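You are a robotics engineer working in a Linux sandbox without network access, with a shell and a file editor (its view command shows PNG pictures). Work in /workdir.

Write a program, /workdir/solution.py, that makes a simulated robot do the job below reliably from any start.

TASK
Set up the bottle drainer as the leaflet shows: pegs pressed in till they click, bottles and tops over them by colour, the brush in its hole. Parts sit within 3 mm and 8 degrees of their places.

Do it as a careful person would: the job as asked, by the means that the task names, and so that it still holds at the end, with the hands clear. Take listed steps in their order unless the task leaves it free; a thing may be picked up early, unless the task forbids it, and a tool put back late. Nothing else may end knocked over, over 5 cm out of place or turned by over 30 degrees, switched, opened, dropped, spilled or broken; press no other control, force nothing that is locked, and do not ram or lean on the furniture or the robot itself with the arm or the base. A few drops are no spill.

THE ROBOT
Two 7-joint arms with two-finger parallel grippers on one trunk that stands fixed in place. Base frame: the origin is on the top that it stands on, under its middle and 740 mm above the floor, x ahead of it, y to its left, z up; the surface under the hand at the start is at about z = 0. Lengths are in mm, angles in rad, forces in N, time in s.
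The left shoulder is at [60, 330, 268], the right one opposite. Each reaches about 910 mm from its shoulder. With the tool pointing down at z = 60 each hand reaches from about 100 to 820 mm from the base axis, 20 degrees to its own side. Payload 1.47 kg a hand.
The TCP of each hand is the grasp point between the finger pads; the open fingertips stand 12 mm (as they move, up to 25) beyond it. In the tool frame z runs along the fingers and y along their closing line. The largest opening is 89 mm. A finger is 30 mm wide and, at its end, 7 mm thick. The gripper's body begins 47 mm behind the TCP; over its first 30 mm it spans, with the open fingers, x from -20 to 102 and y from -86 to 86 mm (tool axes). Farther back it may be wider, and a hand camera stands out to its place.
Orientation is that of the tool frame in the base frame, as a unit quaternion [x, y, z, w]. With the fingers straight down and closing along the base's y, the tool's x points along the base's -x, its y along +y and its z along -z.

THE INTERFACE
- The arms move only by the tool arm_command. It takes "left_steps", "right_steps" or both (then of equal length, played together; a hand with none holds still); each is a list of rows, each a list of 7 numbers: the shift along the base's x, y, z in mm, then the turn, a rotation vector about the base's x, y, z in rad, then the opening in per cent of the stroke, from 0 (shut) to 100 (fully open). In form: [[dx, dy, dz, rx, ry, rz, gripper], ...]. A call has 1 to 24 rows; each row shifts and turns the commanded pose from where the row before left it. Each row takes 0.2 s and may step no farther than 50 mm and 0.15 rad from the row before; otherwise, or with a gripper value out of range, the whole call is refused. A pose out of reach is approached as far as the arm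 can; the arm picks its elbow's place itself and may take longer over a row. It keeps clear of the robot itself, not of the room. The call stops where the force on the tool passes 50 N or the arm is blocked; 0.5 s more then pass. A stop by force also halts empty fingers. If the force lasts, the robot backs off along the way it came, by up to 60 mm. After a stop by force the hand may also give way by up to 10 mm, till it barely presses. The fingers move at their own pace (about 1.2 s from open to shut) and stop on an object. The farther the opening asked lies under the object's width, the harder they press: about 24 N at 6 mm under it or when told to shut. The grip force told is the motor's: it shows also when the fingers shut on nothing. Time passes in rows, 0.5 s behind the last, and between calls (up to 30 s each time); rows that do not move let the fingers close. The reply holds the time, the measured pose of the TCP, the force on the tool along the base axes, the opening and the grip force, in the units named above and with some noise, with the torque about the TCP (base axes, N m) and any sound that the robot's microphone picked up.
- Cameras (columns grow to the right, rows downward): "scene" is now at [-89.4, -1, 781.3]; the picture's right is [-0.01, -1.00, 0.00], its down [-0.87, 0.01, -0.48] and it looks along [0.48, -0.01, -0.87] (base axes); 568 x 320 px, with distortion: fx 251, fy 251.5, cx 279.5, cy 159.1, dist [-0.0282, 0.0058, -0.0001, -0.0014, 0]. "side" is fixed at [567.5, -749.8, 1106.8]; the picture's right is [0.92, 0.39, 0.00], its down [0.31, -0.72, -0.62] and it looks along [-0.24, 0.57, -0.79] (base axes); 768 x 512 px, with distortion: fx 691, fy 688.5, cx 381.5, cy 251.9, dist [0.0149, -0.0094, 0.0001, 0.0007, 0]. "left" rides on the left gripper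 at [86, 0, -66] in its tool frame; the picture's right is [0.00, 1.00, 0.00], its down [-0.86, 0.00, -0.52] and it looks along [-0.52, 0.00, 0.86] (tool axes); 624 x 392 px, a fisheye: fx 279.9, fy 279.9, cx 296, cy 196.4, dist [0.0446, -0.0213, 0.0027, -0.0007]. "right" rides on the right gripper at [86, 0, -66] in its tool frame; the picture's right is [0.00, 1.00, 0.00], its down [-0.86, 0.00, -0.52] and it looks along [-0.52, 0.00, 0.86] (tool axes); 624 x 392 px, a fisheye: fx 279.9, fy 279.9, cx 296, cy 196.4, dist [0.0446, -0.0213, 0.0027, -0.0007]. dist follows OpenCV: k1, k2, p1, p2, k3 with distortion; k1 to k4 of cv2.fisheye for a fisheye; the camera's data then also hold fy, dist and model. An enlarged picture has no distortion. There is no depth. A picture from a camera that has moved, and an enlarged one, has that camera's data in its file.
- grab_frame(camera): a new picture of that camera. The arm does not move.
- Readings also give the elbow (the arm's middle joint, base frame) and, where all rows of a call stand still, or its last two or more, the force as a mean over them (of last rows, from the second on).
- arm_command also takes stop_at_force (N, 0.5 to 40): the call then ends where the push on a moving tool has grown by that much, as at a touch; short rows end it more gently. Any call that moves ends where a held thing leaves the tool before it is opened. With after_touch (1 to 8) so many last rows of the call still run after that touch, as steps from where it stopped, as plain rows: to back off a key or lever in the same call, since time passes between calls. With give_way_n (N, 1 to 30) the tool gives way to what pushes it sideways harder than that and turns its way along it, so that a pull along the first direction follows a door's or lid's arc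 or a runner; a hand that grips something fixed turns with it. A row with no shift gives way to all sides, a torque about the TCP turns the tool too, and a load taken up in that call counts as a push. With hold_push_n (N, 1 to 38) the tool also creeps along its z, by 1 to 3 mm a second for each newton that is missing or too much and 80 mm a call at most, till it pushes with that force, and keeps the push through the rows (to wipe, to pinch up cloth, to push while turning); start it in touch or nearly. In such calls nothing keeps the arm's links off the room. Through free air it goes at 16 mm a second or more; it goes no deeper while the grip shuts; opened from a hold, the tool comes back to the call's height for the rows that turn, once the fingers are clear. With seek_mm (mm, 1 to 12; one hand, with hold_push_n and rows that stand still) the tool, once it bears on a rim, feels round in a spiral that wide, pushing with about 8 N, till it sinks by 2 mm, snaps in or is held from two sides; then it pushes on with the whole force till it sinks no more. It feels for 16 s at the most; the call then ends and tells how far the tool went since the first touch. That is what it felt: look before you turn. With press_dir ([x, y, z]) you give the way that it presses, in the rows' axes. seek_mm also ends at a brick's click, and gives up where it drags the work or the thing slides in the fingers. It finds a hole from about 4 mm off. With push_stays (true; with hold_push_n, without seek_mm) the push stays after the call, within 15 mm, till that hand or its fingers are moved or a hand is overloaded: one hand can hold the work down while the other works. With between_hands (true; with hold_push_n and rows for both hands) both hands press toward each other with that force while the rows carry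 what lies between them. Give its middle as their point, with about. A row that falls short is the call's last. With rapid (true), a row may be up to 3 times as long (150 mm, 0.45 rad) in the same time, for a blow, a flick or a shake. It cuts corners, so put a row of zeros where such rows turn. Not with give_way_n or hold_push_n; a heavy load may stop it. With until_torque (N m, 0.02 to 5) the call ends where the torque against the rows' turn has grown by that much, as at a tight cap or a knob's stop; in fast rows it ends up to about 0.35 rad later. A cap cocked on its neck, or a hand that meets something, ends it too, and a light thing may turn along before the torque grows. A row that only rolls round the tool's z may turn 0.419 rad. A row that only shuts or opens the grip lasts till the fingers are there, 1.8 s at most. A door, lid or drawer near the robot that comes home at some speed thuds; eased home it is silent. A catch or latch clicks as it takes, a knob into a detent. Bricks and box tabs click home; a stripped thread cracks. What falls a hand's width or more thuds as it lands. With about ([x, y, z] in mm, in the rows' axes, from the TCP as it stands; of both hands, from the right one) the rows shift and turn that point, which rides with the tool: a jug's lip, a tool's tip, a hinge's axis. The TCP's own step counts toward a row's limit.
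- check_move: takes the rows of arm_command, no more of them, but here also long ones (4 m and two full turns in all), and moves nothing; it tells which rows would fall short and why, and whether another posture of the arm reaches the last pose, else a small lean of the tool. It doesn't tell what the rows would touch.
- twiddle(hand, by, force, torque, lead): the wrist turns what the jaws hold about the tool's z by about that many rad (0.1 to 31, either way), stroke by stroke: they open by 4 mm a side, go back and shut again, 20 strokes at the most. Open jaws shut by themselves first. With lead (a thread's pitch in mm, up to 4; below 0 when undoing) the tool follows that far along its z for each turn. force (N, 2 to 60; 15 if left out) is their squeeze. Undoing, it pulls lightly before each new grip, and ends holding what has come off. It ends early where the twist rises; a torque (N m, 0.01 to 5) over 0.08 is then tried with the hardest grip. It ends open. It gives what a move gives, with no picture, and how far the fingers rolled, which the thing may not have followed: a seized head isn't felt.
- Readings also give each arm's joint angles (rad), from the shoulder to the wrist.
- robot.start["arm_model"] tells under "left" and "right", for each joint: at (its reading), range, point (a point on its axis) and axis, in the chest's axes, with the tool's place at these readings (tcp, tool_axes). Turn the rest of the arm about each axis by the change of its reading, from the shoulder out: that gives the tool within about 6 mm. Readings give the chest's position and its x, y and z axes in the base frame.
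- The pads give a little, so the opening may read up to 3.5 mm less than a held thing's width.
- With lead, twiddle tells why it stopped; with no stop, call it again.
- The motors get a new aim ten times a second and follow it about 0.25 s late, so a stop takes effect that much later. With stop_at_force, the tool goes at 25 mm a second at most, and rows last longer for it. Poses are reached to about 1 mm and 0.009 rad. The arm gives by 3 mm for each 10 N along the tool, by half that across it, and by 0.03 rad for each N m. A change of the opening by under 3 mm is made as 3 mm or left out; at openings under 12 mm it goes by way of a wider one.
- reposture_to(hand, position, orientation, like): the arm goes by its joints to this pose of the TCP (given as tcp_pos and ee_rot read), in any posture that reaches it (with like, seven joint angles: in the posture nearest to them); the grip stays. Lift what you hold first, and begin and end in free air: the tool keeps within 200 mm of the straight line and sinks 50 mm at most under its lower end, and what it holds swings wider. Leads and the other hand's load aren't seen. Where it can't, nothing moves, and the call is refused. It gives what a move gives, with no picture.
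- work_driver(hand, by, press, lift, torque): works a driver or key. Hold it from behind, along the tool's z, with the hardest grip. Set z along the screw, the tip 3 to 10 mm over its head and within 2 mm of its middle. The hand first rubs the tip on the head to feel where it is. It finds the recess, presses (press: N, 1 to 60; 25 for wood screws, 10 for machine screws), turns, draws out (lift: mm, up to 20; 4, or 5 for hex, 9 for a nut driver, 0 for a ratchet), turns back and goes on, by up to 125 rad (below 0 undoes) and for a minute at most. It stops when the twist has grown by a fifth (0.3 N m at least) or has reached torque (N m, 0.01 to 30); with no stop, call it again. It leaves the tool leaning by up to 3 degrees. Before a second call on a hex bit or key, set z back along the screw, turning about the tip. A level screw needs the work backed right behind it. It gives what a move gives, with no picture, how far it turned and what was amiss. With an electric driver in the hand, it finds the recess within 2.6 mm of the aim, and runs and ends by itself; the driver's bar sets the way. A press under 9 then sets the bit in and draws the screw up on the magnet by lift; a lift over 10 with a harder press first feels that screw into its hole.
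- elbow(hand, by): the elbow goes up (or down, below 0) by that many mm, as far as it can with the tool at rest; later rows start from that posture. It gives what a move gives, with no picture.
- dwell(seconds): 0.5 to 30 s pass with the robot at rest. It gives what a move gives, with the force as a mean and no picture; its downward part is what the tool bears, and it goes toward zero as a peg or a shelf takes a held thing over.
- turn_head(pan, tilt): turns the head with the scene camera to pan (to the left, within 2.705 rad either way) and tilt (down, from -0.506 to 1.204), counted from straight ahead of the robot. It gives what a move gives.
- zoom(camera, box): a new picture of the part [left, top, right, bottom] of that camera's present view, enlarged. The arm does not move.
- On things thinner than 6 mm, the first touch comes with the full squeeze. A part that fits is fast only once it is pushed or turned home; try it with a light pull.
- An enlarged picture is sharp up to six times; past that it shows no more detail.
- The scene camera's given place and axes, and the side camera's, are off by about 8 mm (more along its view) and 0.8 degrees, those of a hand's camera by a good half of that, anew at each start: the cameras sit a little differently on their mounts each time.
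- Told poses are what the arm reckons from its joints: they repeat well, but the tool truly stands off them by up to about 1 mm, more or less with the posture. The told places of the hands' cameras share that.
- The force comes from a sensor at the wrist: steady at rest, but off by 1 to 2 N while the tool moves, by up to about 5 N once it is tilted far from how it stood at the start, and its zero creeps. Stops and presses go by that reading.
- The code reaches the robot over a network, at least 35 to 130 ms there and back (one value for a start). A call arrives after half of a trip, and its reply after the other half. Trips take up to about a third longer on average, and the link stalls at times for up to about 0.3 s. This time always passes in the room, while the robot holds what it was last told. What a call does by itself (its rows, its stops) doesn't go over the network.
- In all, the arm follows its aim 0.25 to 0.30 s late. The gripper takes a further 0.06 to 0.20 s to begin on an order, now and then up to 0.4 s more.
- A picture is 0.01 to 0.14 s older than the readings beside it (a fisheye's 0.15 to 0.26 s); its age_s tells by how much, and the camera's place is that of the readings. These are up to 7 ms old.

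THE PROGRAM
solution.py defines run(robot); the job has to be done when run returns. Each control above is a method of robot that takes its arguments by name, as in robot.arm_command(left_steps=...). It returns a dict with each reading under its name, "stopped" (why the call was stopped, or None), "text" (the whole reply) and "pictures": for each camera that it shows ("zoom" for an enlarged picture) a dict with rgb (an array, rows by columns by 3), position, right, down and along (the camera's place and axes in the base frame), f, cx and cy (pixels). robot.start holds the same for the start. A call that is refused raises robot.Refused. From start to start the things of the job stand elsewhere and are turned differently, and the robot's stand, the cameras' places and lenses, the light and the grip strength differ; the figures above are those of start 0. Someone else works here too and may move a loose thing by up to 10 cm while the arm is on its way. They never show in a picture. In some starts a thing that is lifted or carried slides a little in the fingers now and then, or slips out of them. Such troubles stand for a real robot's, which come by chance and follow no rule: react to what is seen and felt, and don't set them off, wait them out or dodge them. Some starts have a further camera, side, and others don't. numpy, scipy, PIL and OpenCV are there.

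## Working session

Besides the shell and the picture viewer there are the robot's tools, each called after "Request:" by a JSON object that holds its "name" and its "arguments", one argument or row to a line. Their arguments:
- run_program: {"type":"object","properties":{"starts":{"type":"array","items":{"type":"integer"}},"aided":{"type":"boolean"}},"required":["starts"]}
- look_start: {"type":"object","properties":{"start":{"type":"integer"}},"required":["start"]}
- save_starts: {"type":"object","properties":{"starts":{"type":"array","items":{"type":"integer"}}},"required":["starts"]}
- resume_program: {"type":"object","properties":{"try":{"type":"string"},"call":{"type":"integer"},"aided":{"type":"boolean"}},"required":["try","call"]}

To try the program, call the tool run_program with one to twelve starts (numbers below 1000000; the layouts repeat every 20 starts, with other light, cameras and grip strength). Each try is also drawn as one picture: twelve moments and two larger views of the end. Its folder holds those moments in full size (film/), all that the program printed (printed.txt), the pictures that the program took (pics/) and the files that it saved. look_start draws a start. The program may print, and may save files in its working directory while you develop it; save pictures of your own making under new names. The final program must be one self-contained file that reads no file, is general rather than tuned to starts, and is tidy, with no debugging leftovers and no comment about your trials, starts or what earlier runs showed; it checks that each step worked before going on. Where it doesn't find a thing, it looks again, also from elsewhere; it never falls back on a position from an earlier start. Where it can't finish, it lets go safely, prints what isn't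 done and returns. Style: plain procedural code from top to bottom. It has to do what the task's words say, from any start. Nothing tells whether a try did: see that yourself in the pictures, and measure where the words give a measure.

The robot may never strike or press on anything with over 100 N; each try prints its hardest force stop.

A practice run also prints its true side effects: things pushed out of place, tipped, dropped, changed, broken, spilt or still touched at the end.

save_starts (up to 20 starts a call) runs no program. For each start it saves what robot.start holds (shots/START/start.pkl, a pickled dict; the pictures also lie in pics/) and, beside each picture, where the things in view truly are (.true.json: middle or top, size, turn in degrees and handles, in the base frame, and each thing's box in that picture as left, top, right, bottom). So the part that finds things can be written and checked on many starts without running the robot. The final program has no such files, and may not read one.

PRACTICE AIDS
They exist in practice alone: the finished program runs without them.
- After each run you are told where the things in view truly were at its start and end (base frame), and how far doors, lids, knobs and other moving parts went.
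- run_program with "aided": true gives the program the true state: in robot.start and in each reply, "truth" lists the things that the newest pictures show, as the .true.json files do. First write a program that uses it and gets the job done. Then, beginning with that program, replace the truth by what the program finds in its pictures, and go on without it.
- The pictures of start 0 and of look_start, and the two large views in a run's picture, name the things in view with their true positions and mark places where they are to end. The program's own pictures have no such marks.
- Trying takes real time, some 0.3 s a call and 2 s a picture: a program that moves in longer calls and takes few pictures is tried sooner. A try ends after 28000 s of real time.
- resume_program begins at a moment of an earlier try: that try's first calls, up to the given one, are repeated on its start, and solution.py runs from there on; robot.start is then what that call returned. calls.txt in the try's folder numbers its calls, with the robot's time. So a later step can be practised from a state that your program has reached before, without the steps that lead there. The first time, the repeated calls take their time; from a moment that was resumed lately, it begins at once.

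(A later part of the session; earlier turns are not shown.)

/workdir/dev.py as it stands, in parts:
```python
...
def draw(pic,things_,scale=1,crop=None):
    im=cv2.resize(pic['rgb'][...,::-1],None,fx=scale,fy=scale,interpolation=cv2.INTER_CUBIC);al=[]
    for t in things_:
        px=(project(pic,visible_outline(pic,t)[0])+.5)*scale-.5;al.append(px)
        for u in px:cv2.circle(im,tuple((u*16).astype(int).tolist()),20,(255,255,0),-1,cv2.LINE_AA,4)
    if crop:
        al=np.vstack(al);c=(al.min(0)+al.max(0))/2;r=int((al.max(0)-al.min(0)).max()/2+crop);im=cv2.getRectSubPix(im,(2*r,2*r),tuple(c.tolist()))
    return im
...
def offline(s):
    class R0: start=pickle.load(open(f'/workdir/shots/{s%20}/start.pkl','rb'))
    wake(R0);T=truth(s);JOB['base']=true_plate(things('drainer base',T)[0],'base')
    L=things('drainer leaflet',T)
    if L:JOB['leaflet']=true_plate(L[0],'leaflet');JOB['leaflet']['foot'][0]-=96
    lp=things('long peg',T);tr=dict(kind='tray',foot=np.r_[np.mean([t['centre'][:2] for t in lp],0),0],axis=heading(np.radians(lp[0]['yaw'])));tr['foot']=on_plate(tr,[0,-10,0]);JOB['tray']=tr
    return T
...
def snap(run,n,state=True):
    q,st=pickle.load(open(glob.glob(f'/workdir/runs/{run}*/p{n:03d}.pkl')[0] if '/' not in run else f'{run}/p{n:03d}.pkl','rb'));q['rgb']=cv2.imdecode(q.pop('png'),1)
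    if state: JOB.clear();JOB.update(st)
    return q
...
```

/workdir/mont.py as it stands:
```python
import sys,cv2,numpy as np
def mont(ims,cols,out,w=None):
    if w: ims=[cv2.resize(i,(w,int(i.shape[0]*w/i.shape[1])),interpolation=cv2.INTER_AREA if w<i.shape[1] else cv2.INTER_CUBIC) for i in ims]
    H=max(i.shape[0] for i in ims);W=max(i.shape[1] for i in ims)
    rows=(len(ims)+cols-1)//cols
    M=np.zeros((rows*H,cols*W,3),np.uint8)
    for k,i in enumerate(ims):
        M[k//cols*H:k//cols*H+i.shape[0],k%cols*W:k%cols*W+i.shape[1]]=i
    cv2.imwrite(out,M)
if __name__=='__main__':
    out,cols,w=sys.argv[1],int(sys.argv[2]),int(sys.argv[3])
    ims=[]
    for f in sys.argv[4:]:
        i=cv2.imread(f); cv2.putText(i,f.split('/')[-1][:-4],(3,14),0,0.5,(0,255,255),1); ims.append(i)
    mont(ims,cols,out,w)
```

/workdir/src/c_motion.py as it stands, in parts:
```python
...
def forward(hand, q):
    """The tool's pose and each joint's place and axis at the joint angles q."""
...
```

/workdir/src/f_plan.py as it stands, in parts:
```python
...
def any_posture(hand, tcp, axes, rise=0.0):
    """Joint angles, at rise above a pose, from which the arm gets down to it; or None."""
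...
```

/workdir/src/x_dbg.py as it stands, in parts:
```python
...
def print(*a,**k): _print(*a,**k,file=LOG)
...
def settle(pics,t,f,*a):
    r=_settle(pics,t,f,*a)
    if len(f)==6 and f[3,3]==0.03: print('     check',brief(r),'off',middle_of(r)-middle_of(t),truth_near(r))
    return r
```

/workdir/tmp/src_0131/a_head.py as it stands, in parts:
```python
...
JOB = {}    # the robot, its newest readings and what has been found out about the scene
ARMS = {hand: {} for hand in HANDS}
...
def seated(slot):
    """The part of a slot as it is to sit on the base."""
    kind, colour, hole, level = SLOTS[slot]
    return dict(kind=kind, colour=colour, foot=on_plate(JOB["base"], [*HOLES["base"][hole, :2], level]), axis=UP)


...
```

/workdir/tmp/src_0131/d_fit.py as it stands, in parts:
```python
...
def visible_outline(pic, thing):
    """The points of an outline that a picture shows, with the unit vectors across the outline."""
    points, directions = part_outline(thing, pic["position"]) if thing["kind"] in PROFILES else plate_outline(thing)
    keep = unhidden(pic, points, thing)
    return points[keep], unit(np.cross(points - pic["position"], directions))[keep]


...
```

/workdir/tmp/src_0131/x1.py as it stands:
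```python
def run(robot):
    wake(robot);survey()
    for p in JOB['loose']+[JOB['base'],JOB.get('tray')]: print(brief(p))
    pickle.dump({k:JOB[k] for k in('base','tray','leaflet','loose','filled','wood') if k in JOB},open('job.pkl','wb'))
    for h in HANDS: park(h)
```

```bash
cd /workdir && cat src/i_job.py src/x_dbg.py src/x_res.py src/x1.py lg.sh sl.py ed.py
```

```text
# ---------------------------------------------------------------- the leaflet's steps

def name_of(slot):
    kind, colour, hole, _ = SLOTS[slot]
    return f"{kind} in hole {hole + 1}" if colour == "peg" else f"{colour} {kind}"


def check_base(hand):
    """A picture that shows the base where it was; or None, if it has been moved and found again."""
    before = on_plate(JOB["base"], CORNERS["base"])
    pic = photo(hand, before)
    if follow_plate(pic, "base", 0.65):
        return pic if norm(on_plate(JOB["base"], CORNERS["base"]) - before).max() < 8 else None
    for yaw in bearing(hand, JOB["base"]["foot"]) + np.array([0, 1.5, -1.5]):
        if look_from(hand, JOB["base"]["foot"] + 340 * UP + 60 * heading(yaw), yaw) and follow_plate(
                photo(hand, box_corners(JOB["base"]["foot"], [230, 230, 0])), "base", 0.55):
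            return None
    raise Trouble("the base is not to be seen")


def press_home(slot):
    """Press with shut fingertips on a peg that stands in its hole; tell whether it is home."""
    foot, maps = seated(slot)["foot"], height_maps()
    dome = foot + (length(SLOTS[slot][0]) - 7) * UP
    for tilts in ((0,), (0.22, -0.22), (0.35, -0.35)):
        ways = [tool_axes(yaw, tilt) for yaw in YAWS for tilt in tilts]
        plan = touch_plan([(dome - (7 + fingertip(0)) * axes[:, 2], axes) for axes in ways], maps)
        if plan:
            break
    else:
        raise Trouble("no hand gets at the peg from above")
    hand, tcp, axes, _, _ = plan
    come_over(*plan)
    if not check_base(hand):
        return False
    tcp = tcp + seated(slot)["foot"] - foot
    set_opening(hand, 0)
    if not descend(hand, tcp + 14 * UP, axes):
        raise Trouble("the fingertips met something over the peg")
    short, push = feel_down(hand, tcp, axes, lambda short: 40), load(hand)[2]
    ease(hand)
    rise(hand)
    if short < -3 and push < 5:
        JOB["started"] = False
        JOB["hints"].insert(0, tcp)
        raise Trouble("the peg does not stand in its hole")
    return JOB["clicked"] or short < 1.2


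def in_place(part, slot):
    goal, entry = seated(slot), SUNK.get(part["kind"], length(part["kind"]) / 2)
    off = part["foot"] + entry * part["axis"] - goal["foot"] - entry * UP
    return norm(off[:2]) < 2.2 and abs(off[2]) < 4 and part["axis"][2] > np.cos(0.1)


def misplaced(slots):
    """Those of some slots whose parts are not seen at their places; a part seen beside its place is loose again."""
    places = [seated(slot)["foot"] for slot in slots] + [JOB["base"]["foot"]]
    pics = two_views(np.mean(places, axis=0), lambda hand: azimuth(JOB["base"]["axis"]) - np.pi / 2,
                     np.vstack([on_plate(JOB["base"], CORNERS["base"])] + [bounds(seated(slot), 5) for slot in slots]))
    if not pics or not follow_plate(pics[0], "base", 0.5):
        JOB["hints"].append(JOB["base"]["foot"])
        return list(slots)
    JOB["base"], wrong = settle(pics, JOB["base"], PLATE_FREEDOM), []
    for slot in slots:
        seen = settle(pics, seated(slot), np.diag([5, 5, 2, 0.03, 0.03, 0]))
        if seen["score"] < 0.5:
            JOB["hints"].append(seated(slot)["foot"])
        elif in_place(seen, slot):
            continue
        else:
            JOB["loose"].append(seen)
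        wrong.append(slot)
    return wrong


def install(hand, slot):
    """Bring the held part to its place on the base; tell whether it is done with."""
    kind, press = SLOTS[slot][0], SLOTS[slot][1] == "peg"
    misses = [np.zeros(3)] * 2 + [1.4 * heading(angle) for angle in np.array([0, 3, 1, 4, 2, 5]) * np.pi / 3]
    for miss in misses:
        carry_over(hand, seated(slot))
        pic = check_base(hand)
        if not pic:
            continue
        follow_held(hand)
        goal = seated(slot)
        hole = hole_centre(pic, goal["foot"]) if kind in SUNK else None
        if hole is not None and norm((hole - goal["foot"])[:2]) < 2:
            goal["foot"][:2] = hole[:2]
        short = lower(hand, dict(goal, foot=goal["foot"] + miss), press)
        if press and (JOB["clicked"] or short < 9):
            JOB["started"] = True
            let_go(hand)
            return JOB["clicked"]
        if not press and short < (12 if kind == "brush" else 6):
            let_go(hand)
            return not misplaced([slot])
        rise(hand)
    raise Trouble(f"the {kind} does not go into its place")


def candidates(slot):
    """The loose parts that fit a slot, after a search if there is cause for one."""
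    if JOB["hints"] or not any((part["kind"], part["colour"]) == SLOTS[slot][:2] for part in JOB["loose"]):
        search(3)
    parts = [part for part in JOB["loose"] if (part["kind"], part["colour"]) == SLOTS[slot][:2]]
    if not parts:
        raise Trouble(f"no {SLOTS[slot][0]} is to be seen")
    return parts


def advance(slot):
    """Make one attempt at a slot, or one step toward it; tell whether its part is now in place."""
    if JOB["started"]:
        return press_home(slot)
    parts = candidates(slot)
    for part in parts:
        if in_place(part, slot):
            forget(part)
            JOB["started"] = part["colour"] == "peg"
            return not JOB["started"]
    if JOB["fumbles"] > 1 and any(push_out(part) for part in parts):
        return False
    for planner in (best_plan, relay_plan):
        plans = [(part, planner(part, seated(slot), height_maps(part))) for part in parts]
        plans = [(plan["cost"] + 5 * (not stands(part)), part, plan) for part, plan in plans if plan]
        if plans:
            _, part, plan = min(plans, key=lambda option: option[0])
            if not take(part, plan):
                return False
            if "station" not in plan:
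                return install(plan["hand"], slot)
            put_down(plan["hand"], plan["station"])
            return False
    if any(push_out(part) for part in parts):
        return False
    JOB["barred"] = []
    raise Trouble(f"there is no way to take the {SLOTS[slot][0]}")


def put_back(hand):
    """Put a held part back where it was taken, else at another clear place, else right under the hand."""
    held = ARMS[hand]["held"]
    JOB["barred"].append((hand, *held["pick"], 6))
    for goal in [held["home"], *itertools.islice(stations(held["home"]), 0, 40, 5)]:
        if ARMS[hand]["held"]:
            attempt(put_down, hand, goal)
    if ARMS[hand]["held"]:
        move(hand, tool_pose(hand)[0] * [1, 1, 0], step=5, stop_at_force=3)
        JOB["hints"].insert(0, middle_of(let_go(hand)))


def attempt(action, *arguments):
    """Do something that may fail without harm to what follows."""
    try:
        action(*arguments)
    except Trouble as trouble:
        print("While clearing up:", trouble)


def recover():
    """After trouble: get the hands up and empty."""
    for hand, arm in ARMS.items():
        if not arm["parked"]:
            attempt(rise, hand)
        if arm["held"]:
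            attempt(put_back, hand)


def fill(slot):
    """Do one step of the leaflet; tell whether it worked."""
    JOB.update(barred=[], started=False, fumbles=0)
    for _ in range(20):
        try:
            if advance(slot):
                JOB["filled"].append(slot)
                return True
        except Trouble as trouble:
            print(f"{name_of(slot)}: {trouble}")
            recover()
    return False


def set_up():
    """Do the leaflet's steps in their order, and those again whose parts a last look finds out of place."""
    for _ in range(3):
        if not all(fill(slot) for slot in range(len(SLOTS)) if slot not in JOB["filled"]):
            return
        wrong = misplaced([slot for slot in JOB["filled"] if SLOTS[slot][1] != "peg"])
        JOB["filled"] = [slot for slot in JOB["filled"] if slot not in wrong]
        if not wrong:
            return


def run(robot):
    wake(robot)
    try:
        survey()
        set_up()
    except Trouble as trouble:
        print("Stopped:", trouble)
    recover()
    for hand in HANDS:
        attempt(park, hand)
    undone = [name_of(slot) for slot in range(len(SLOTS)) if slot not in JOB["filled"]]
    print("Not done: " + ", ".join(undone) if undone else "The drainer is set up.")


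import pickle,time,re
np.set_printoptions(precision=1,suppress=True,linewidth=200)
DBG={'n':0,'calls':0}
_print=print;LOG=open('log.txt','w',buffering=1)
def print(*a,**k): _print(*a,**k,file=LOG)
def now_(): return '%5.0f #%d'%(JOB['reading']['time'],DBG['calls'])
def brief(t):
    if isinstance(t,dict) and 'kind' in t: return '%s %s m%s a%s s%.2f'%(t.get('colour','')[:2],t['kind'],middle_of(t).round(1),(t['axis']*100).round(),t.get('score',0))
    if isinstance(t,np.ndarray) and t.shape==(3,3): return 'yaw%.0f/t%.0f'%(np.degrees(azimuth(np.cross(UP,t[:,1]))),np.degrees(np.arctan2(t[2,0],-t[2,2])))
    if isinstance(t,dict): return '{}'
    if isinstance(t,(list,tuple)): return '('+','.join(brief(x) for x in t)+')'
    if isinstance(t,float): return '%.1f'%t
    return str(t)
def trace(name,args=True,res=True):
    f=globals()[name]
    def g(*a,**k):
        try: r=f(*a,**k)
        except Trouble as e: print(now_(),name,brief(a) if args else '','RAISED',e);raise
        print(now_(),name,brief(a) if args else '','->',brief(r) if res else '');return r
    globals()[name]=g
_order=order;SEEN=set()
STD=re.compile(r'^(time|(left|right)_(tcp_pos|ee_rot|force|mean force|moment|width|grip_force|joint angles|elbow)|chest|head pan|(left|right) joints allow|every row|truth|heard|stops so far)')
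def order(tool,**k):
    DBG['calls']+=1
    try: r=_order(tool,**k)
    except Trouble as e: print(now_(),'REFUSED',str(e)[:300]);raise
    if tool=='check_move':
        if 'short' in r['text']: print(now_(),'verdict',r['text'][:300].replace('\n',' | '))
    else:
        for l in r['text'].split('\n'):
            key=re.sub(r'[-0-9.]+','',l)[:60]
            if not STD.match(l) and (key not in SEEN or tool in('arm_command','reposture_to') and 'picture' not in l and 'png' not in l): SEEN.add(key);print(now_(),'  TEXT',tool,l[:300])
    return r
_photo=photo
def photo(*a,**k):
    p=_photo(*a,**k);DBG['n']+=1
    st={k:JOB[k] for k in('base','tray','leaflet','loose','filled','wood') if k in JOB}
    q={k:v for k,v in p.items() if k!='rgb'};q['png']=cv2.imencode('.png',p['rgb'])[1]
    pickle.dump((q,st),open('p%03d.pkl'%DBG['n'],'wb'));print(now_(),'photo',DBG['n'],a[0]);return p
_take=take_reply
def take_reply(h,r):
    if r.get('heard') or r.get('stopped'): print(now_(),'  !',r.get('heard'),str(r['stopped'])[:90],np.array(r[h+'_tcp_pos']),np.array(r[h+'_force']))
    return _take(h,r)
_lsq=least_squares
def least_squares(*a,**k):
    s=_lsq(*a,**k);print('calib n',len(s.fun)//2,'std %.2f'%s.fun.std(),s.x[:3],s.x[3:6]*1000);return s
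_look=look_at
def look_at(*a):
    _look(*a);print(now_(),'look_at',brief(a),'missing',missing_sorts())
for n_ in('reposture','find_plate','find_leaflet'): trace(n_)
for n_ in('take','grip','lower','let_go','press_home','misplaced','install','fill','descend','close_look','push_out','push_plan'): trace(n_)
def truth_near(p):
    T=[t for t in JOB['reading'].get('truth',[]) if 'centre' in t and p['kind'].split()[-1] in t['name']]
    if not T: return ''
    t=min(T,key=lambda t:norm(middle_of(p)-t['centre']));return 'TRUE d%s tilt%s z%s'%(np.array(t['centre'])-middle_of(p),t.get('tilt'),t.get('foot_top_z'))
_fh=follow_held
def follow_held(h):
    a=ARMS[h]['held'];_fh(h);b=ARMS[h]['held'];command(h,rest_rows(h,2))
    print(now_(),'held',a['kind'],'foot',a['foot'],'->',b['foot'],'dax',(b['axis']-a['axis'])*100,'s%.2f'%b.get('score',0),'same' if a is b else '',truth_near(carried(b,*tool_pose(h))))
_fd=feel_down
def feel_down(h,tcp,axes,limit):
    global command
    c=command;L=[]
    def cc(*a,**k):
        r=c(*a,**k);L.append('%.1f:%.0f,%.0f,%.0f'%(tool_pose(h)[0][2]-tcp[2],*force(h)));return r
    command=cc
    try: return _fd(h,tcp,axes,limit)
    finally: command=c;print(now_(),'feel',*L,'dxy',(tool_pose(h)[0]-tcp)[:2],'CLICK' if JOB['clicked'] else '')
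_fp=follow_plate
def follow_plate(pic,kind,*a):
    r=_fp(pic,kind,*a);print('      ',brief(JOB[kind]));return r
_bp=take
def take(part,plan):
    print(now_(),'PLAN',brief(part),plan['hand'],'cost %.1f w%.0f'%(plan['cost'],plan['held']['open']),'pick',brief(plan['pick'][:2]),'place',brief(plan['place'][:2]),'station '+brief(plan['station']) if 'station' in plan else '');return _bp(part,plan)
_settle=settle
def settle(pics,t,f,*a):
    r=_settle(pics,t,f,*a)
    if len(f)==6 and f[3,3]==0.03: print('     check',brief(r),'off',middle_of(r)-middle_of(t),truth_near(r))
    return r


def resume(robot,s,run=None,n=None):
    S=pickle.load(open(f'/workdir/shots/{s%20}/start.pkl','rb'))
    class R0: start=dict(S,**{k:v for k,v in robot.start.items() if k not in('pictures',)})
    wake(R0);JOB['robot']=robot
    for h in HANDS: ARMS[h]['grip']=min(100,opening(h)/STROKE*100)
    if run:
        q,st=pickle.load(open(f'/workdir/runs/{run}/p{n:03d}.pkl','rb'));JOB.update(st)
        fx=[l for l in open(f'/workdir/runs/{run}/log.txt') if l.startswith('calib')][:2]
        for h,l in zip(('right','left'),fx):
            v=np.array(l[l.index('['):].replace('[',' ').replace(']',' ').split(),float);ARMS[h]['fix']=v*[1,1,1,.001,.001,.001]
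        for h in HANDS: ARMS[h]['parked']=abs(abs(tool_pose(h)[0][1])-690)<5
def save(name,p): cv2.imwrite(name+'.png',p['rgb'][...,::-1])
def run(robot):
    resume(robot,49,'027_start49',79)
    h='right';JOB['filled']=list(range(11));g=seated(11)
    def look(tag):
        p=photo(h,bounds(g,25));r=settle([p],dict(g,lifted=True),np.diag([4,4,0.1,0.01,0.01,0]));save(tag,p)
        print(tag,'tcp',tool_pose(h)[0],'w',opening(h),force(h),brief(r),'off',r['foot']-g['foot'],[ (t['centre'],t['tilt']) for t in JOB['reading'].get('truth',[]) if 'blue bottle top' in t['name']])
    ARMS[h]['grip']=0
    look('a');set_opening(h,54);look('b');move(h,tool_pose(h)[0]+8*UP,step=8);look('c');move(h,tool_pose(h)[0]+16*UP,step=8);look('d');move(h,tool_pose(h)[0]+60*UP);look('e')
#!/bin/bash
# lg.sh RUN : terse summary of each start's log
for d in /workdir/runs/$1*; do echo "== $(basename $d) $(tail -1 $d/log.txt | cut -c1-150)"; grep -E "^[a-zA-Z]" $d/log.txt | grep -vE "^calib|^The drainer|^Not done" | cut -c1-150 | uniq -c | head -${2:-8}; grep -E " ! " $d/log.txt | grep -v "snap None" | cut -c1-170 | head -${2:-8}; done
import sys,re,glob,numpy as np
for f in sorted(glob.glob('/workdir/runs/%s*/log.txt'%sys.argv[1])):
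    o=[]
    for l in open(f):
        m=re.search(r'held (.*) foot \[(.*?)\] -> \[(.*?)\] dax \[(.*?)\] s(\S+)',l)
        if m:
            a,b,d=(np.array(m.group(i).split(),float) for i in(2,3,4));k=m.group(1)[:2];cur='%s(%.0f,%.0f|%.0f)'%(k,*(b-a)[[0,2]],np.linalg.norm(d))+('?' if 'same' in l else '');big=np.linalg.norm(b-a)>2.6 or 'same' in l
        m=re.search(r'lower .*-> (\S+)',l)
        if m and (big or abs(float(m.group(1)))>(8.5 if k=='sh' else 2.6)):o.append(cur+m.group(1))
    print(f.split('/')[-2][4:],*o)
def sub(p,*pairs):
    p='/workdir/src/'+p;s=open(p).read()
    for a,b in zip(pairs[::2],pairs[1::2]):
        assert s.count(a)==1,(p,a,s.count(a))
        s=s.replace(a,b)
    open(p,'w').write(s)
def between(p,a,b,new):
    p='/workdir/src/'+p;s=open(p).read();i=s.index(a);j=s.index(b,i) if b else len(s);open(p,'w').write(s[:i]+new+s[j:])
```

```bash
cd /workdir && ls runs | tail -12; grep -nE "PLAN|held|lower|descend|check |install|RAISED|feel" runs/027_start53/log.txt | grep -A200 -m1 "PLAN pi top" | cut -c1-230 | head -70
```

```text
024_start20
025_start20
026_start3
027_start40
027_start41
027_start42
027_start46
027_start49
027_start50
027_start53
027_start59
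028_start49
314: 1148 #781 PLAN pi top m[ 428.7 -466.6   29.6] a[  0.   0. 100.] s0.92 right cost 2.4 w54 pick ([ 428.2 -466.8   36.8],yaw15/t29) place ([ 197.8 -222.8   59.8],yaw120/t29) 
321: 1174 #801 descend (right,[ 427.9 -467.7   36.8],yaw15/t29) -> True
327: 1186 #810 held top foot [-15.6   0.   29.1] -> [-15.6   0.7  29.4] dax [-0.8 -0.  -0.4] s0.92  TRUE d[-0.6 -0.8 -0. ] tilt0 z[153.0, 204.0]
328: 1194 #813 descend (right,[ 196.6 -221.9   64.3],yaw120/t28,[-15.6   0.7  29.4]) -> False
329: 1194 #813 lower (right,pi top m[ 197.2 -221.3   52.6] a[  0.   0. 100.] s0.00,False) -> 19.0
333: 1202 #820 held top foot [-15.6   0.7  29.4] -> [-15.5   0.8  29.4] dax [-0.1  0.  -0. ] s0.92  TRUE d[-1.1 -0.4  0.1] tilt0 z[153.0, 205.0]
334: 1214 #828 descend (right,[ 196.4 -222.2   64.2],yaw120/t28,[-15.5   0.8  29.4]) -> False
335: 1214 #828 lower (right,pi top m[ 197.  -221.5   52.6] a[  0.   0. 100.] s0.00,False) -> 20.5
339: 1222 #835 held top foot [-15.5   0.8  29.4] -> [-15.5   0.8  29.4] dax [0. 0. 0.] s0.92  TRUE d[-0.8 -0.3  0.5] tilt0 z[153.0, 204.0]
340: 1231 #839 descend (right,[ 198.  -222.4   64.2],yaw120/t28,[-15.5   0.8  29.4]) -> False
341: 1231 #839 lower (right,pi top m[ 198.6 -221.7   52.6] a[  0.   0. 100.] s0.00,False) -> 15.4
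345: 1239 #846 held top foot [-15.5   0.8  29.4] -> [-15.5   0.8  29.4] dax [0. 0. 0.] s0.93  TRUE d[-0.6 -0.4 -0.3] tilt1 z[153.0, 204.0]
346: 1252 #854 descend (right,[ 195.2 -222.2   64.2],yaw120/t28,[-15.5   0.8  29.4]) -> True
347: 1259 #863 feel 2.4:1,0,-1 1.5:1,0,-0 -0.1:1,0,1 -0.2:-1,-1,7 dxy [1.  0.5] 
348: 1260 #864 lower (right,pi top m[ 195.8 -221.5   52.6] a[  0.   0. 100.] s0.00,False) -> -0.2
353:     check pi top m[ 195.6 -223.    52.7] a[ -1.  -0. 100.] s0.55 off [-2.1 -1.   0.1] TRUE d[-0.6  1.   0.3] tilt0 z[27.0, 78.0]
355: 1278 #875 install (right,9) -> False
356: 1278 #875 PLAN pi top m[ 195.6 -223.    52.7] a[ -1.  -0. 100.] s0.55 right cost 2.9 w54 pick ([ 200.5 -231.5   57.4],yaw120/t57) place ([ 200.2 -231.5   57.3],yaw105/t57) 
362: 1307 #893 descend (right,[ 200.4 -231.    57.5],yaw120/t57) -> True
368: 1317 #901 held top foot [-19.5   0.   24.4] -> [-19.6   0.7  25.5] dax [-0.7  0.  -1.1] s0.97  TRUE d[-1.3  0.2  0.3] tilt0 z[152.0, 203.0]
369: 1326 #906 descend (right,[ 198.9 -231.5   61.5],yaw105/t56,[-19.6   0.7  25.5]) -> True
370: 1333 #914 feel 0.9:2,2,-0 -0.2:2,2,1 -0.5:2,1,8 dxy [-0.  -0.5] 
371: 1333 #915 lower (right,pi top m[ 197.  -221.3   52.6] a[  0.   0. 100.] s0.00,False) -> -0.5
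376:     check pi top m[ 198.2 -223.7   53.6] a[  1.  -1. 100.] s0.18 off [ 0.3 -1.8  1. ] TRUE d[-1.2  0.7 -0.6] tilt0 z[27.0, 78.0]
378: 1352 #926 install (right,9) -> False
383: 1367 #933 PLAN gr top m[ 227.9 -462.7   29.7] a[  0.   0. 100.] s0.89 right cost 1.7 w54 pick ([ 228.3 -463.1   36.9],yaw-45/t-29) place ([ 271.5 -254.    59.8],yaw-75/t-29) 
387: 1387 #943 descend (right,[ 227.8 -463.7   36.5],yaw-45/t-29) -> True
430: 1528 #1009 install (right,10) RAISED the top does not go into its place
433: 1535 #1014 held top foot [14.9 -0.  28.7] -> [14.4  0.6 29.1] dax [-0.7  0.   0.4] s0.91  TRUE d[0.8 0.7 0.6] tilt0 z[153.0, 204.0]
434: 1548 #1022 descend (right,[ 229.2 -463.6   40.1],yaw-30/t-29,[14.4  0.6 29.1]) -> True
435: 1555 #1031 feel 2.7:0,-1,-0 1.5:0,-0,-0 -0.1:0,-0,0 -0.2:-2,0,7 dxy [-0.5 -0.3] 
436: 1556 #1032 lower (right,gr top m[ 227.4 -463.3   29.3] a[  0.   0. 100.] s0.90) -> -0.2
438: 1561 #1036 PLAN gr top m[ 225.9 -463.4   31. ] a[ -0.   0. 100.] s1.00 right cost 1.5 w54 pick ([ 226.4 -463.7   38.2],yaw-30/t-29) place ([ 270.3 -253.3   59.8],yaw-75/t-29) 
442: 1582 #1051 descend (right,[ 226.6 -462.8   36.6],yaw-30/t-29) -> True
485: 1723 #1117 install (right,10) RAISED the top does not go into its place
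488: 1730 #1122 held top foot [15.5  0.  28.5] -> [15.2  0.7 29. ] dax [-0.8  0.   0.4] s0.91  TRUE d[ 1.2 -0.1 -0. ] tilt0 z[154.0, 205.0]
489: 1742 #1129 descend (right,[ 227.2 -463.    40.5],yaw-60/t-29,[15.2  0.7 29. ]) -> True
490: 1749 #1138 feel 2.5:1,0,-1 1.5:2,0,-0 0.1:2,0,2 -0.3:1,-0,7 dxy [ 1.1 -1. ] 
491: 1750 #1139 lower (right,gr top m[ 226.1 -462.6   29.4] a[  0.   0. 100.] s0.90) -> -0.3
493: 1755 #1143 PLAN gr top m[ 226.9 -462.9   30.9] a[  0.  -0. 100.] s1.00 right cost 1.5 w54 pick ([ 227.1 -463.4   38.1],yaw-60/t-29) place ([ 270.3 -253.4   59.8],yaw-75/t-29) 
499: 1775 #1155 descend (right,[ 228.1 -464.6   36.7],yaw-60/t-29) -> True
511: 1804 #1171 held top foot [15.6  0.  32.4] -> [15.7  0.7 32.5] dax [-0.6 -0.   0.3] s0.86  TRUE d[ 0.3 -0.5  0.3] tilt1 z[153.0, 205.0]
512: 1815 #1179 descend (right,[ 271.4 -255.3   67. ],yaw-75/t-29,[15.7  0.7 32.5]) -> True
513: 1822 #1187 feel 3.4:2,0,-1 1.4:2,0,-1 -0.1:2,0,-1 -0.3:1,0,3 dxy [-0.4 -0.2] 
514: 1822 #1188 lower (right,gr top m[ 270.2 -253.6   52.6] a[  0.   0. 100.] s0.00,False) -> -0.3
519:     check gr top m[ 271.4 -255.3   53.3] a[ -0.  -1. 100.] s0.87 off [ 0.3 -1.7  0.7] TRUE d[-1.4  1.3 -0.3] tilt0 z[27.0, 78.0]
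521: 1836 #1198 install (right,10) -> True
523: 1836 #1198 PLAN bl top m[ 340.7 -467.1   29.6] a[  0.   0. 100.] s0.57 right cost 1.4 w54 pick ([ 340.7 -467.1   35.5],yaw-30/t-14) place ([ 344.6 -285.2   58.5],yaw-75/t-14) 
528: 1849 #1205 PLAN bl top m[ 343.5 -465.4   29.4] a[  0.  -0. 100.] s0.91 right cost 1.2 w54 pick ([ 343.5 -465.4   35.3],yaw-30/t-14) place ([ 344.6 -285.2   58.5],yaw-75/t-14) 
532: 1869 #1217 descend (right,[ 343.6 -465.7   35.5],yaw-30/t-14) -> True
538: 1879 #1225 held top foot [ 7.8 -0.  31.1] -> [ 7.1  0.7 31.7] dax [-1.   0.   0.3] s0.92  TRUE d[0.5 1.  0.3] tilt0 z[149.0, 200.0]
539: 1887 #1228 descend (right,[ 344.8 -286.2   63.4],yaw-75/t-15,[ 7.1  0.7 31.7]) -> True
540: 1890 #1232 feel 2.6:1,-0,-1 1.4:1,-0,-1 -0.3:1,-0,1 -0.5:0,0,4 dxy [0.9 0.9] 
541: 1891 #1233 lower (right,bl top m[ 343.8 -285.    52.6] a[  0.   0. 100.] s0.00,False) -> -0.5
546:     check bl top m[ 344.7 -284.5   53.2] a[ -1.  -1. 100.] s0.85 off [0.1 0.6 0.6] TRUE d[-0.7  1.5 -0.2] tilt0 z[27.0, 78.0]
548: 1905 #1243 install (right,11) -> True
550: 1905 #1243 PLAN ye brush m[434.9  79.5  79. ] a[ -0.   0. 100.] s0.99 right cost 0.6 w40 pick ([434.9  79.5 136.8],yaw45/t-0) place ([ 424.7 -276.1  139.8],yaw-0/t0) 
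554: 1930 #1259 descend (right,[436.8  79.7 136.8],yaw45/t-0) -> True
560: 1942 #1268 held brush foot [  0.1   0.  133.1] -> [ -1.7   0.3 133.1] dax [ 1.2 -0.   0. ] s1.00  TRUE d[-0.5  0.9 -0.1] tilt0 z[130.0, 280.0]
561: 1949 #1271 descend (right,[ 423.7 -275.8  165.1],yaw45/t1,[ -1.7   0.3 133.1]) -> True
562: 1968 #1296 feel 23.5:1,-1,-1 22.1:1,-1,-1 20.9:1,-1,-1 18.6:1,-1,-1 18.2:1,-1,-1 15.9:1,-1,-1 14.8:1,-1,-1 13.1:1,-1,-1 11.8:1,-1,-1 10.3:1,-1,-1 9.1:1,-1,-1 6.7:1,-1,-1 5.2:1,-1,-1 4.3:1,-1,-1 2.8:1,-1,-1 1.5:1,-1,-1 0.5:1,-
563: 1970 #1298 lower (right,ye brush m[ 424.1 -275.7   82. ] a[  0.   0. 100.] s0.00,False) -> 0.2
568:     check ye brush m[ 423.5 -275.9   82. ] a[ -1.   1. 100.] s0.97 off [-1.4  0.4 -0. ] TRUE d[-0.5  0.9  0. ] tilt0 z[7.0, 157.0]
570: 1987 #1309 install (right,12) -> True
575:     check pi bottle m[ 227.9 -151.2   79.4] a[ -0.   1. 100.] s0.90 off [ 0.2  0.8 -0.6] TRUE d[-0.9  0.2  0.6] tilt0 z[27.0, 133.0]
576:     check gr bottle m[ 302.8 -183.4   79.7] a[ -0.   1. 100.] s0.94 off [ 1.6  0.4 -0.3] TRUE d[-0.8  0.4  0.3] tilt0 z[27.0, 133.0]
577:     check bl bottle m[ 374.2 -215.4   79.8] a[ -0.   0. 100.] s0.92 off [-0.5 -0.  -0.2] TRUE d[-1.2  0.4  0.2] tilt0 z[27.0, 133.0]
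578:     check pi top m[ 197.7 -223.    52.2] a[  0.   1. 100.] s0.88 off [ 0.1 -1.2 -0.4] TRUE d[-0.7  0.   0.8] tilt0 z[27.0, 78.0]
579:     check gr top m[ 271.5 -255.    52.7] a[ -0.  -1. 100.] s0.86 off [ 0.4 -1.5  0.1] TRUE d[-1.5  1.   0.3] tilt0 z[27.0, 78.0]
580:     check bl top m[ 344.6 -284.4   53.2] a[ -2.  -1. 100.] s0.85 off [0.1 0.8 0.6] TRUE d[-0.6  1.4 -0.2] tilt0 z[27.0, 78.0]
```

```bash
cd /workdir && sed -n 326,354p runs/027_start53/log.txt | cut -c1-200; sed -n 388,430p runs/027_start53/log.txt | cut -c1-160 | head -30; cat dev.py | head -60; grep -nE "descend|lower" runs/027_start53/calls.txt | head -3; sed -n 809,814p runs/027_start53/calls.txt | cut -c1-400
```

```text
 1185 #809 photo 91 right
 1186 #810 held top foot [-15.6   0.   29.1] -> [-15.6   0.7  29.4] dax [-0.8 -0.  -0.4] s0.92  TRUE d[-0.6 -0.8 -0. ] tilt0 z[153.0, 204.0]
 1194 #813 descend (right,[ 196.6 -221.9   64.3],yaw120/t28,[-15.6   0.7  29.4]) -> False
 1194 #813 lower (right,pi top m[ 197.2 -221.3   52.6] a[  0.   0. 100.] s0.00,False) -> 19.0
 1201 #818 photo 92 right
        base m[ 313.9 -228.4    0. ] a[ 92. -40.   0.] s0.94
 1201 #819 photo 93 right
 1202 #820 held top foot [-15.6   0.7  29.4] -> [-15.5   0.8  29.4] dax [-0.1  0.  -0. ] s0.92  TRUE d[-1.1 -0.4  0.1] tilt0 z[153.0, 205.0]
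 1214 #828 descend (right,[ 196.4 -222.2   64.2],yaw120/t28,[-15.5   0.8  29.4]) -> False
 1214 #828 lower (right,pi top m[ 197.  -221.5   52.6] a[  0.   0. 100.] s0.00,False) -> 20.5
 1221 #833 photo 94 right
        base m[ 314.  -228.6    0. ] a[ 92. -40.   0.] s0.91
 1221 #834 photo 95 right
 1222 #835 held top foot [-15.5   0.8  29.4] -> [-15.5   0.8  29.4] dax [0. 0. 0.] s0.92  TRUE d[-0.8 -0.3  0.5] tilt0 z[153.0, 204.0]
 1231 #839 descend (right,[ 198.  -222.4   64.2],yaw120/t28,[-15.5   0.8  29.4]) -> False
 1231 #839 lower (right,pi top m[ 198.6 -221.7   52.6] a[  0.   0. 100.] s0.00,False) -> 15.4
 1238 #844 photo 96 right
        base m[ 314.  -228.4    0. ] a[ 92. -40.   0.] s0.95
 1238 #845 photo 97 right
 1239 #846 held top foot [-15.5   0.8  29.4] -> [-15.5   0.8  29.4] dax [0. 0. 0.] s0.93  TRUE d[-0.6 -0.4 -0.3] tilt1 z[153.0, 204.0]
 1252 #854 descend (right,[ 195.2 -222.2   64.2],yaw120/t28,[-15.5   0.8  29.4]) -> True
 1259 #863 feel 2.4:1,0,-1 1.5:1,0,-0 -0.1:1,0,1 -0.2:-1,-1,7 dxy [1.  0.5] 
 1260 #864 lower (right,pi top m[ 195.8 -221.5   52.6] a[  0.   0. 100.] s0.00,False) -> -0.2
 1264 #868 let_go (right) -> pi top m[ 195.2 -221.4   54. ] a[ -1.   0. 100.] s0.00
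 1274 #872 photo 98 right
 1278 #875 photo 99 right
        base m[ 314.2 -228.5    0. ] a[ 92. -40.   0.] s0.95
     check pi top m[ 195.6 -223.    52.7] a[ -1.  -0. 100.] s0.55 off [-2.1 -1.   0.1] TRUE d[-0.6  1.   0.3] tilt0 z[27.0, 78.0]
 1278 #875 misplaced ((9)) -> (9)
 1389 #944 grip (right,gr top m[ 227.4 -463.3   29.3] a[  0.   0. 100.] s0.90,[ 227.8 -463.7   36.5],yaw-45/t-29, top m[3.  0.  6.6] a[-48.   0. -88.] s0.00) ->
 1392 #946 take (gr top m[ 227.9 -462.7   29.7] a[  0.   0. 100.] s0.89,{}) -> True
 1397 #949 photo 110 right
 1397 #949 find_plate ({},base,[ 314.7 -228.7    0. ],120) ->  base m[ 314.1 -229.     0. ] a[ 92. -40.   0.] s0.62
        base m[ 314.7 -228.7    0. ] a[ 92. -40.   0.] s0.72
 1406 #953 photo 111 right
        base m[ 313.6 -228.1    0. ] a[ 92. -40.   0.] s0.94
 1414 #957 photo 112 right
 1414 #957 find_plate ({},base,[ 313.6 -228.1    0. ],120) ->  base m[ 313.5 -228.9    0. ] a[ 92. -40.   0.] s0.62
        base m[ 313.6 -228.1    0. ] a[ 92. -40.   0.] s0.94
 1423 #961 photo 113 right
        base m[ 313.7 -227.8    0. ] a[ 92. -40.   0.] s0.94
 1432 #965 photo 114 right
 1432 #965 find_plate ({},base,[ 313.7 -227.8    0. ],120) ->  base m[ 313.9 -229.     0. ] a[ 92. -40.   0.] s0.63
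        base m[ 313.7 -227.8    0. ] a[ 92. -40.   0.] s0.94
 1441 #969 photo 115 right
        base m[ 313.7 -228.1    0. ] a[ 92. -40.   0.] s0.95
 1449 #973 photo 116 right
 1449 #973 find_plate ({},base,[ 313.7 -228.1    0. ],120) ->  base m[ 313.7 -228.9    0. ] a[ 92. -40.   0.] s0.62
        base m[ 313.7 -228.1    0. ] a[ 92. -40.   0.] s0.95
 1458 #977 photo 117 right
        base m[ 313.6 -227.9    0. ] a[ 92. -40.   0.] s0.94
 1467 #981 photo 118 right
 1467 #981 find_plate ({},base,[ 313.6 -227.9    0. ],120) ->  base m[ 313.9 -228.9    0. ] a[ 92. -40.   0.] s0.62
        base m[ 313.6 -227.9    0. ] a[ 92. -40.   0.] s0.94
 1476 #985 photo 119 right
        base m[ 313.7 -228.1    0. ] a[ 92. -40.   0.] s0.95
 1484 #989 photo 120 right
 1484 #989 find_plate ({},base,[ 313.7 -228.1    0. ],120) ->  base m[ 313.7 -228.8    0. ] a[ 92. -40.   0.] s0.62
        base m[ 313.7 -228.1    0. ] a[ 92. -40.   0.] s0.95
import json,glob,pickle,sys
exec(''.join(open(f).read() for f in sorted(glob.glob('/workdir/src/[a-w]_*.py'))))
from mont import mont
np.set_printoptions(precision=2,suppress=True,linewidth=200)
def load(f):
    f=f[:-4] if f.endswith('.png') else f
    c={k:(np.array(v,float) if isinstance(v,list) else v) for k,v in json.load(open(f+'.json')).items()}
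    c['rgb']=cv2.imread(f+'.png')[...,::-1].copy();c['axes']=np.c_[c['right'],c['down'],c['along']];return c
def truth(s):
    T={}
    for f in glob.glob(f'/workdir/shots/{s%20}/pics/*.true.json'):
        for t in json.load(open(f))['things']: T[(t['name'],tuple(t.get('centre',[0])))]=t
    return list(T.values())
def things(name,T): return [t for t in T if t['name']==name]
def plane_view(pic,o,u,v,ur,vr,step,grid=10):
    U,V=np.meshgrid(np.arange(ur[0],ur[1],step),np.arange(vr[1],vr[0],-step))
    im=sample(pic,pic['rgb'],o+U[...,None]*u+V[...,None]*v)[...,::-1].copy();ov=im.copy()
    for a in range(int(np.ceil(ur[0]/grid))*grid,int(ur[1]),grid):
        x=int(round((a-ur[0])/step));cv2.line(ov,(x,0),(x,9999),(255,255,0),1)
        if a%(2*grid)==0:cv2.putText(im,str(a),(x,10),0,.35,(0,0,255));cv2.putText(ov,str(a),(x,10),0,.35,(0,0,255))
    for a in range(int(np.ceil(vr[0]/grid))*grid,int(vr[1]),grid):
        y=int(round((vr[1]-a)/step));cv2.line(ov,(0,y),(9999,y),(255,255,0),1);cv2.putText(im,str(a),(0,y),0,.35,(0,0,255));cv2.putText(ov,str(a),(0,y),0,.35,(0,0,255))
    return cv2.addWeighted(im,.75,ov,.25,0)
KIND={'long peg':'long peg','short peg':'short peg','teat brush':'brush'}
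def kind_of(n): return KIND.get(n) or ('bottle' if 'baby' in n else 'top' if 'bottle top' in n else None)
def true_part(t,h=0):
    k=kind_of(t['name']);a=UP if t['tilt']<45 else heading(h);c=np.array(t['centre'],float)
    if t['tilt']<45:c[2]=t['foot_top_z'][0]+length(k)/2
    return dict(kind=k,colour=t['name'].split()[0] if k in('bottle','top') else None,foot=c-a*length(k)/2,axis=a)
def draw(pic,things_,scale=1,crop=None):
    im=cv2.resize(pic['rgb'][...,::-1],None,fx=scale,fy=scale,interpolation=cv2.INTER_CUBIC);al=[]
    for t in things_:
        px=(project(pic,visible_outline(pic,t)[0])+.5)*scale-.5;al.append(px)
        for u in px:cv2.circle(im,tuple((u*16).astype(int).tolist()),20,(255,255,0),-1,cv2.LINE_AA,4)
    if crop:
        al=np.vstack(al);c=(al.min(0)+al.max(0))/2;r=int((al.max(0)-al.min(0)).max()/2+crop);im=cv2.getRectSubPix(im,(2*r,2*r),tuple(c.tolist()))
    return im
def data(pat='01[23]_*'):
    for f in sorted(glob.glob(f'/workdir/runs/{pat}/d.pkl')):yield f.split('/')[-2],pickle.load(open(f,'rb'))
def fresh(name=None,D=None):
    JOB.clear();JOB.update(loose=[],filled=[],wood={})
    if name:
        JOB['wood']={k:v[1:] for k,v in pickle.load(open(f'/workdir/runs/{name}/ref.pkl','rb')).items()}
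        for v in D.values():
            if isinstance(v,dict) and 'tool' in v:v.update(width=89,held=None)
def true_plate(t,kind): return dict(kind=kind,foot=np.array([*t['centre'][:2],0.]),axis=heading(np.radians(t['yaw'])))
def yaw_of(p): return np.degrees(np.arctan2(p['axis'][1],p['axis'][0]))
def offline(s):
    class R0: start=pickle.load(open(f'/workdir/shots/{s%20}/start.pkl','rb'))
    wake(R0);T=truth(s);JOB['base']=true_plate(things('drainer base',T)[0],'base')
    L=things('drainer leaflet',T)
    if L:JOB['leaflet']=true_plate(L[0],'leaflet');JOB['leaflet']['foot'][0]-=96
    lp=things('long peg',T);tr=dict(kind='tray',foot=np.r_[np.mean([t['centre'][:2] for t in lp],0),0],axis=heading(np.radians(lp[0]['yaw'])));tr['foot']=on_plate(tr,[0,-10,0]);JOB['tray']=tr
    return T
def tilt_of(R): return np.degrees(np.arctan2(R[2,0],-R[2,2]))

def snap(run,n,state=True):
    q,st=pickle.load(open(glob.glob(f'/workdir/runs/{run}*/p{n:03d}.pkl')[0] if '/' not in run else f'{run}/p{n:03d}.pkl','rb'));q['rgb']=cv2.imdecode(q.pop('png'),1)
    if state: JOB.clear();JOB.update(st)
    return q
809 1185.4 s zoom
810 1186.5 s arm_command
811 1187.2 s arm_command
812 1192.0 s arm_command
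813 1194.3 s arm_command
814 1195.5 s arm_command
```

```bash
cd /workdir && sed -n 372,382p runs/027_start53/log.txt | cut -c1-200; cat > tmp/v.py <<'E'
from dev import *
ims=[]
for n in (98,99,104,105):
    p=snap('runs/027_start53',n);JOB['hints']=[]
    g=seated(9)
    ims.append(draw(p,[g],2,60))
    print(n,p['camera'],p['rgb'].shape,len(visible_outline(p,g)[0]),settle([p],g,np.diag([5,5,2,.03,.03,0]))['score'])
mont(ims,4,'tmp/m.png',400)
E
./py tmp/v.py; cat mont.py
```

```text
 1338 #919 let_go (right) -> pi top m[ 196.9 -221.8   54. ] a[ -0.   0. 100.] s0.00
 1348 #923 photo 104 right
 1352 #926 photo 105 right
        base m[ 314.4 -228.3    0. ] a[ 92. -40.   0.] s0.94
     check pi top m[ 198.2 -223.7   53.6] a[  1.  -1. 100.] s0.18 off [ 0.3 -1.8  1. ] TRUE d[-1.2  0.7 -0.6] tilt0 z[27.0, 78.0]
 1352 #926 misplaced ((9)) -> (9)
 1352 #926 install (right,9) -> False
 1362 #930 photo 106 right
 1367 #933 photo 107 right
 1367 #933 look_at ([ 197.9 -221.9    0. ],0) missing []
 1367 #933 fill (9) -> True
98 right (624, 624, 3) 138 0.9137840337504961
99 right (624, 624, 3) 146 0.5482513604645873
104 right (624, 624, 3) 138 0.9095904986911569
105 right (624, 624, 3) 146 0.19231409054011323
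import sys,cv2,numpy as np
def mont(ims,cols,out,w=None):
    if w: ims=[cv2.resize(i,(w,int(i.shape[0]*w/i.shape[1])),interpolation=cv2.INTER_AREA if w<i.shape[1] else cv2.INTER_CUBIC) for i in ims]
    H=max(i.shape[0] for i in ims);W=max(i.shape[1] for i in ims)
    rows=(len(ims)+cols-1)//cols
    M=np.zeros((rows*H,cols*W,3),np.uint8)
    for k,i in enumerate(ims):
        M[k//cols*H:k//cols*H+i.shape[0],k%cols*W:k%cols*W+i.shape[1]]=i
    cv2.imwrite(out,M)
if __name__=='__main__':
    out,cols,w=sys.argv[1],int(sys.argv[2]),int(sys.argv[3])
    ims=[]
    for f in sys.argv[4:]:
        i=cv2.imread(f); cv2.putText(i,f.split('/')[-1][:-4],(3,14),0,0.5,(0,255,255),1); ims.append(i)
    mont(ims,cols,out,w)
```

View /workdir/tmp/m.png

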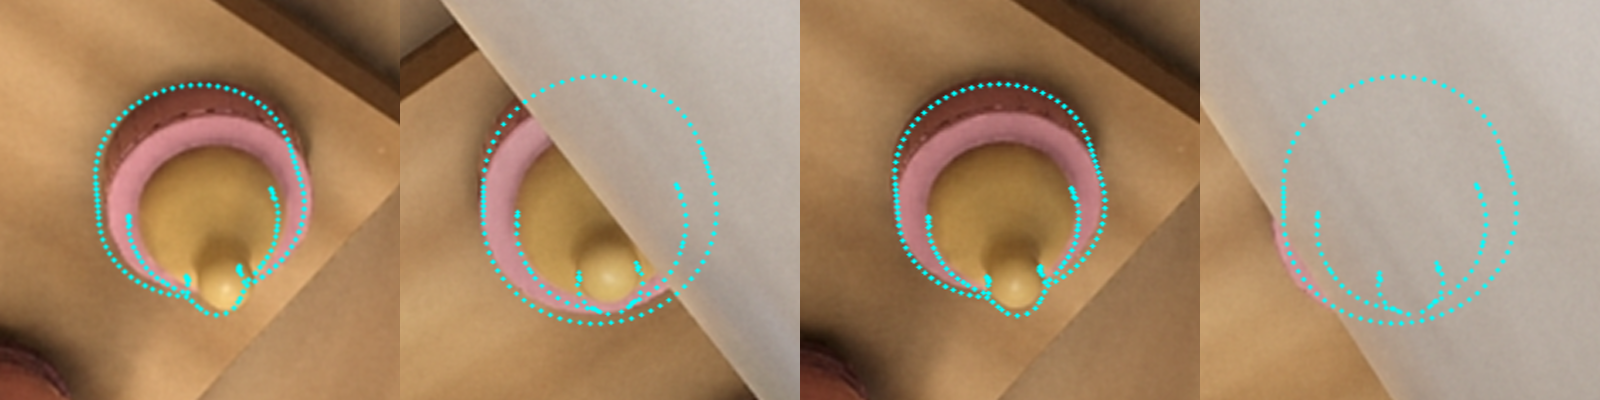

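```bash
cd /workdir && cat > tmp/v.py <<'E'
from dev import *
offline(13)
print(ARMS['right']['model']['point']+JOB['chest'],ARMS['right']['model']['at'])
A=dict(ARMS);J=dict(JOB)
ims=[]
for n in (98,99,105,106,107):
    p=snap('runs/027_start53',n,False)
    tcp,ax=p['tool'];print([k for k in p.keys()][:30] if n==98 else '')
    q=any_posture('right',tcp,ax);pl=forward('right',q)[2];print(n,tcp,q,pl[[1,3,4,5]])
    im=p['rgb'][...,::-1].copy();ims.append(im)
mont(ims,5,'tmp/m.png',320)
E
./py tmp/v.py
```

```text
[[  60.  -329.8  267.9]
 [  60.  -329.8  267.9]
 [  34.8 -257.6  550.8]
 [  50.9 -305.6  564.5]
 [ 162.  -637.6  536.7]
 [ 162.  -637.6  536.7]
 [ 186.1 -709.7  439.7]] [-1.24 -0.26 -0.01  2.14 -0.    1.27  1.89]
['position', 'right', 'down', 'along', 'f', 'cx', 'cy', 'age_s', 'camera', 'axes', 'tool', 'width', 'held', 'rgb']
98 [ 274.2 -323.4  319.9] [ 0.03 -0.94  0.    2.49 -0.    1.58  1.41] [[  60.   -329.8   267.9 ]
 [-144.77 -336.11  483.93]
 [ 196.5  -325.39  566.13]
 [ 196.5  -325.39  566.13]]

99 [ 171.3 -277.6  319.6] [ 0.35 -1.27  0.03  2.58  0.03  1.83  2.95] [[  60.   -329.8   267.9 ]
 [-188.45 -419.97  404.95]
 [ 101.36 -304.99  566.59]
 [ 101.36 -304.99  566.59]]

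105 [ 171.  -278.6  320.1] [ 0.36 -1.27  0.02  2.58  0.03  1.83  2.95] [[  60.   -329.8   267.9 ]
 [-188.18 -422.27  403.9 ]
 [ 100.85 -307.22  566.89]
 [ 100.85 -307.22  566.89]]

106 [ 227.8 -126.8  319.5] [ 0.88 -0.74 -0.    2.4   0.01  1.49 -0.39] [[  60.   -329.8   267.9 ]
 [ -42.13 -452.15  519.38]
 [ 181.15 -185.23  566.69]
 [ 181.15 -185.23  566.69]]

107 [ 297.5 -215.5  320.4] [ 0.45 -0.74  0.    2.4  -0.01  1.49  0.38] [[  60.   -329.8   267.9 ]
 [ -82.88 -399.24  519.7 ]
 [ 229.76 -246.61  567.64]
 [ 229.76 -246.61  567.64]]
```

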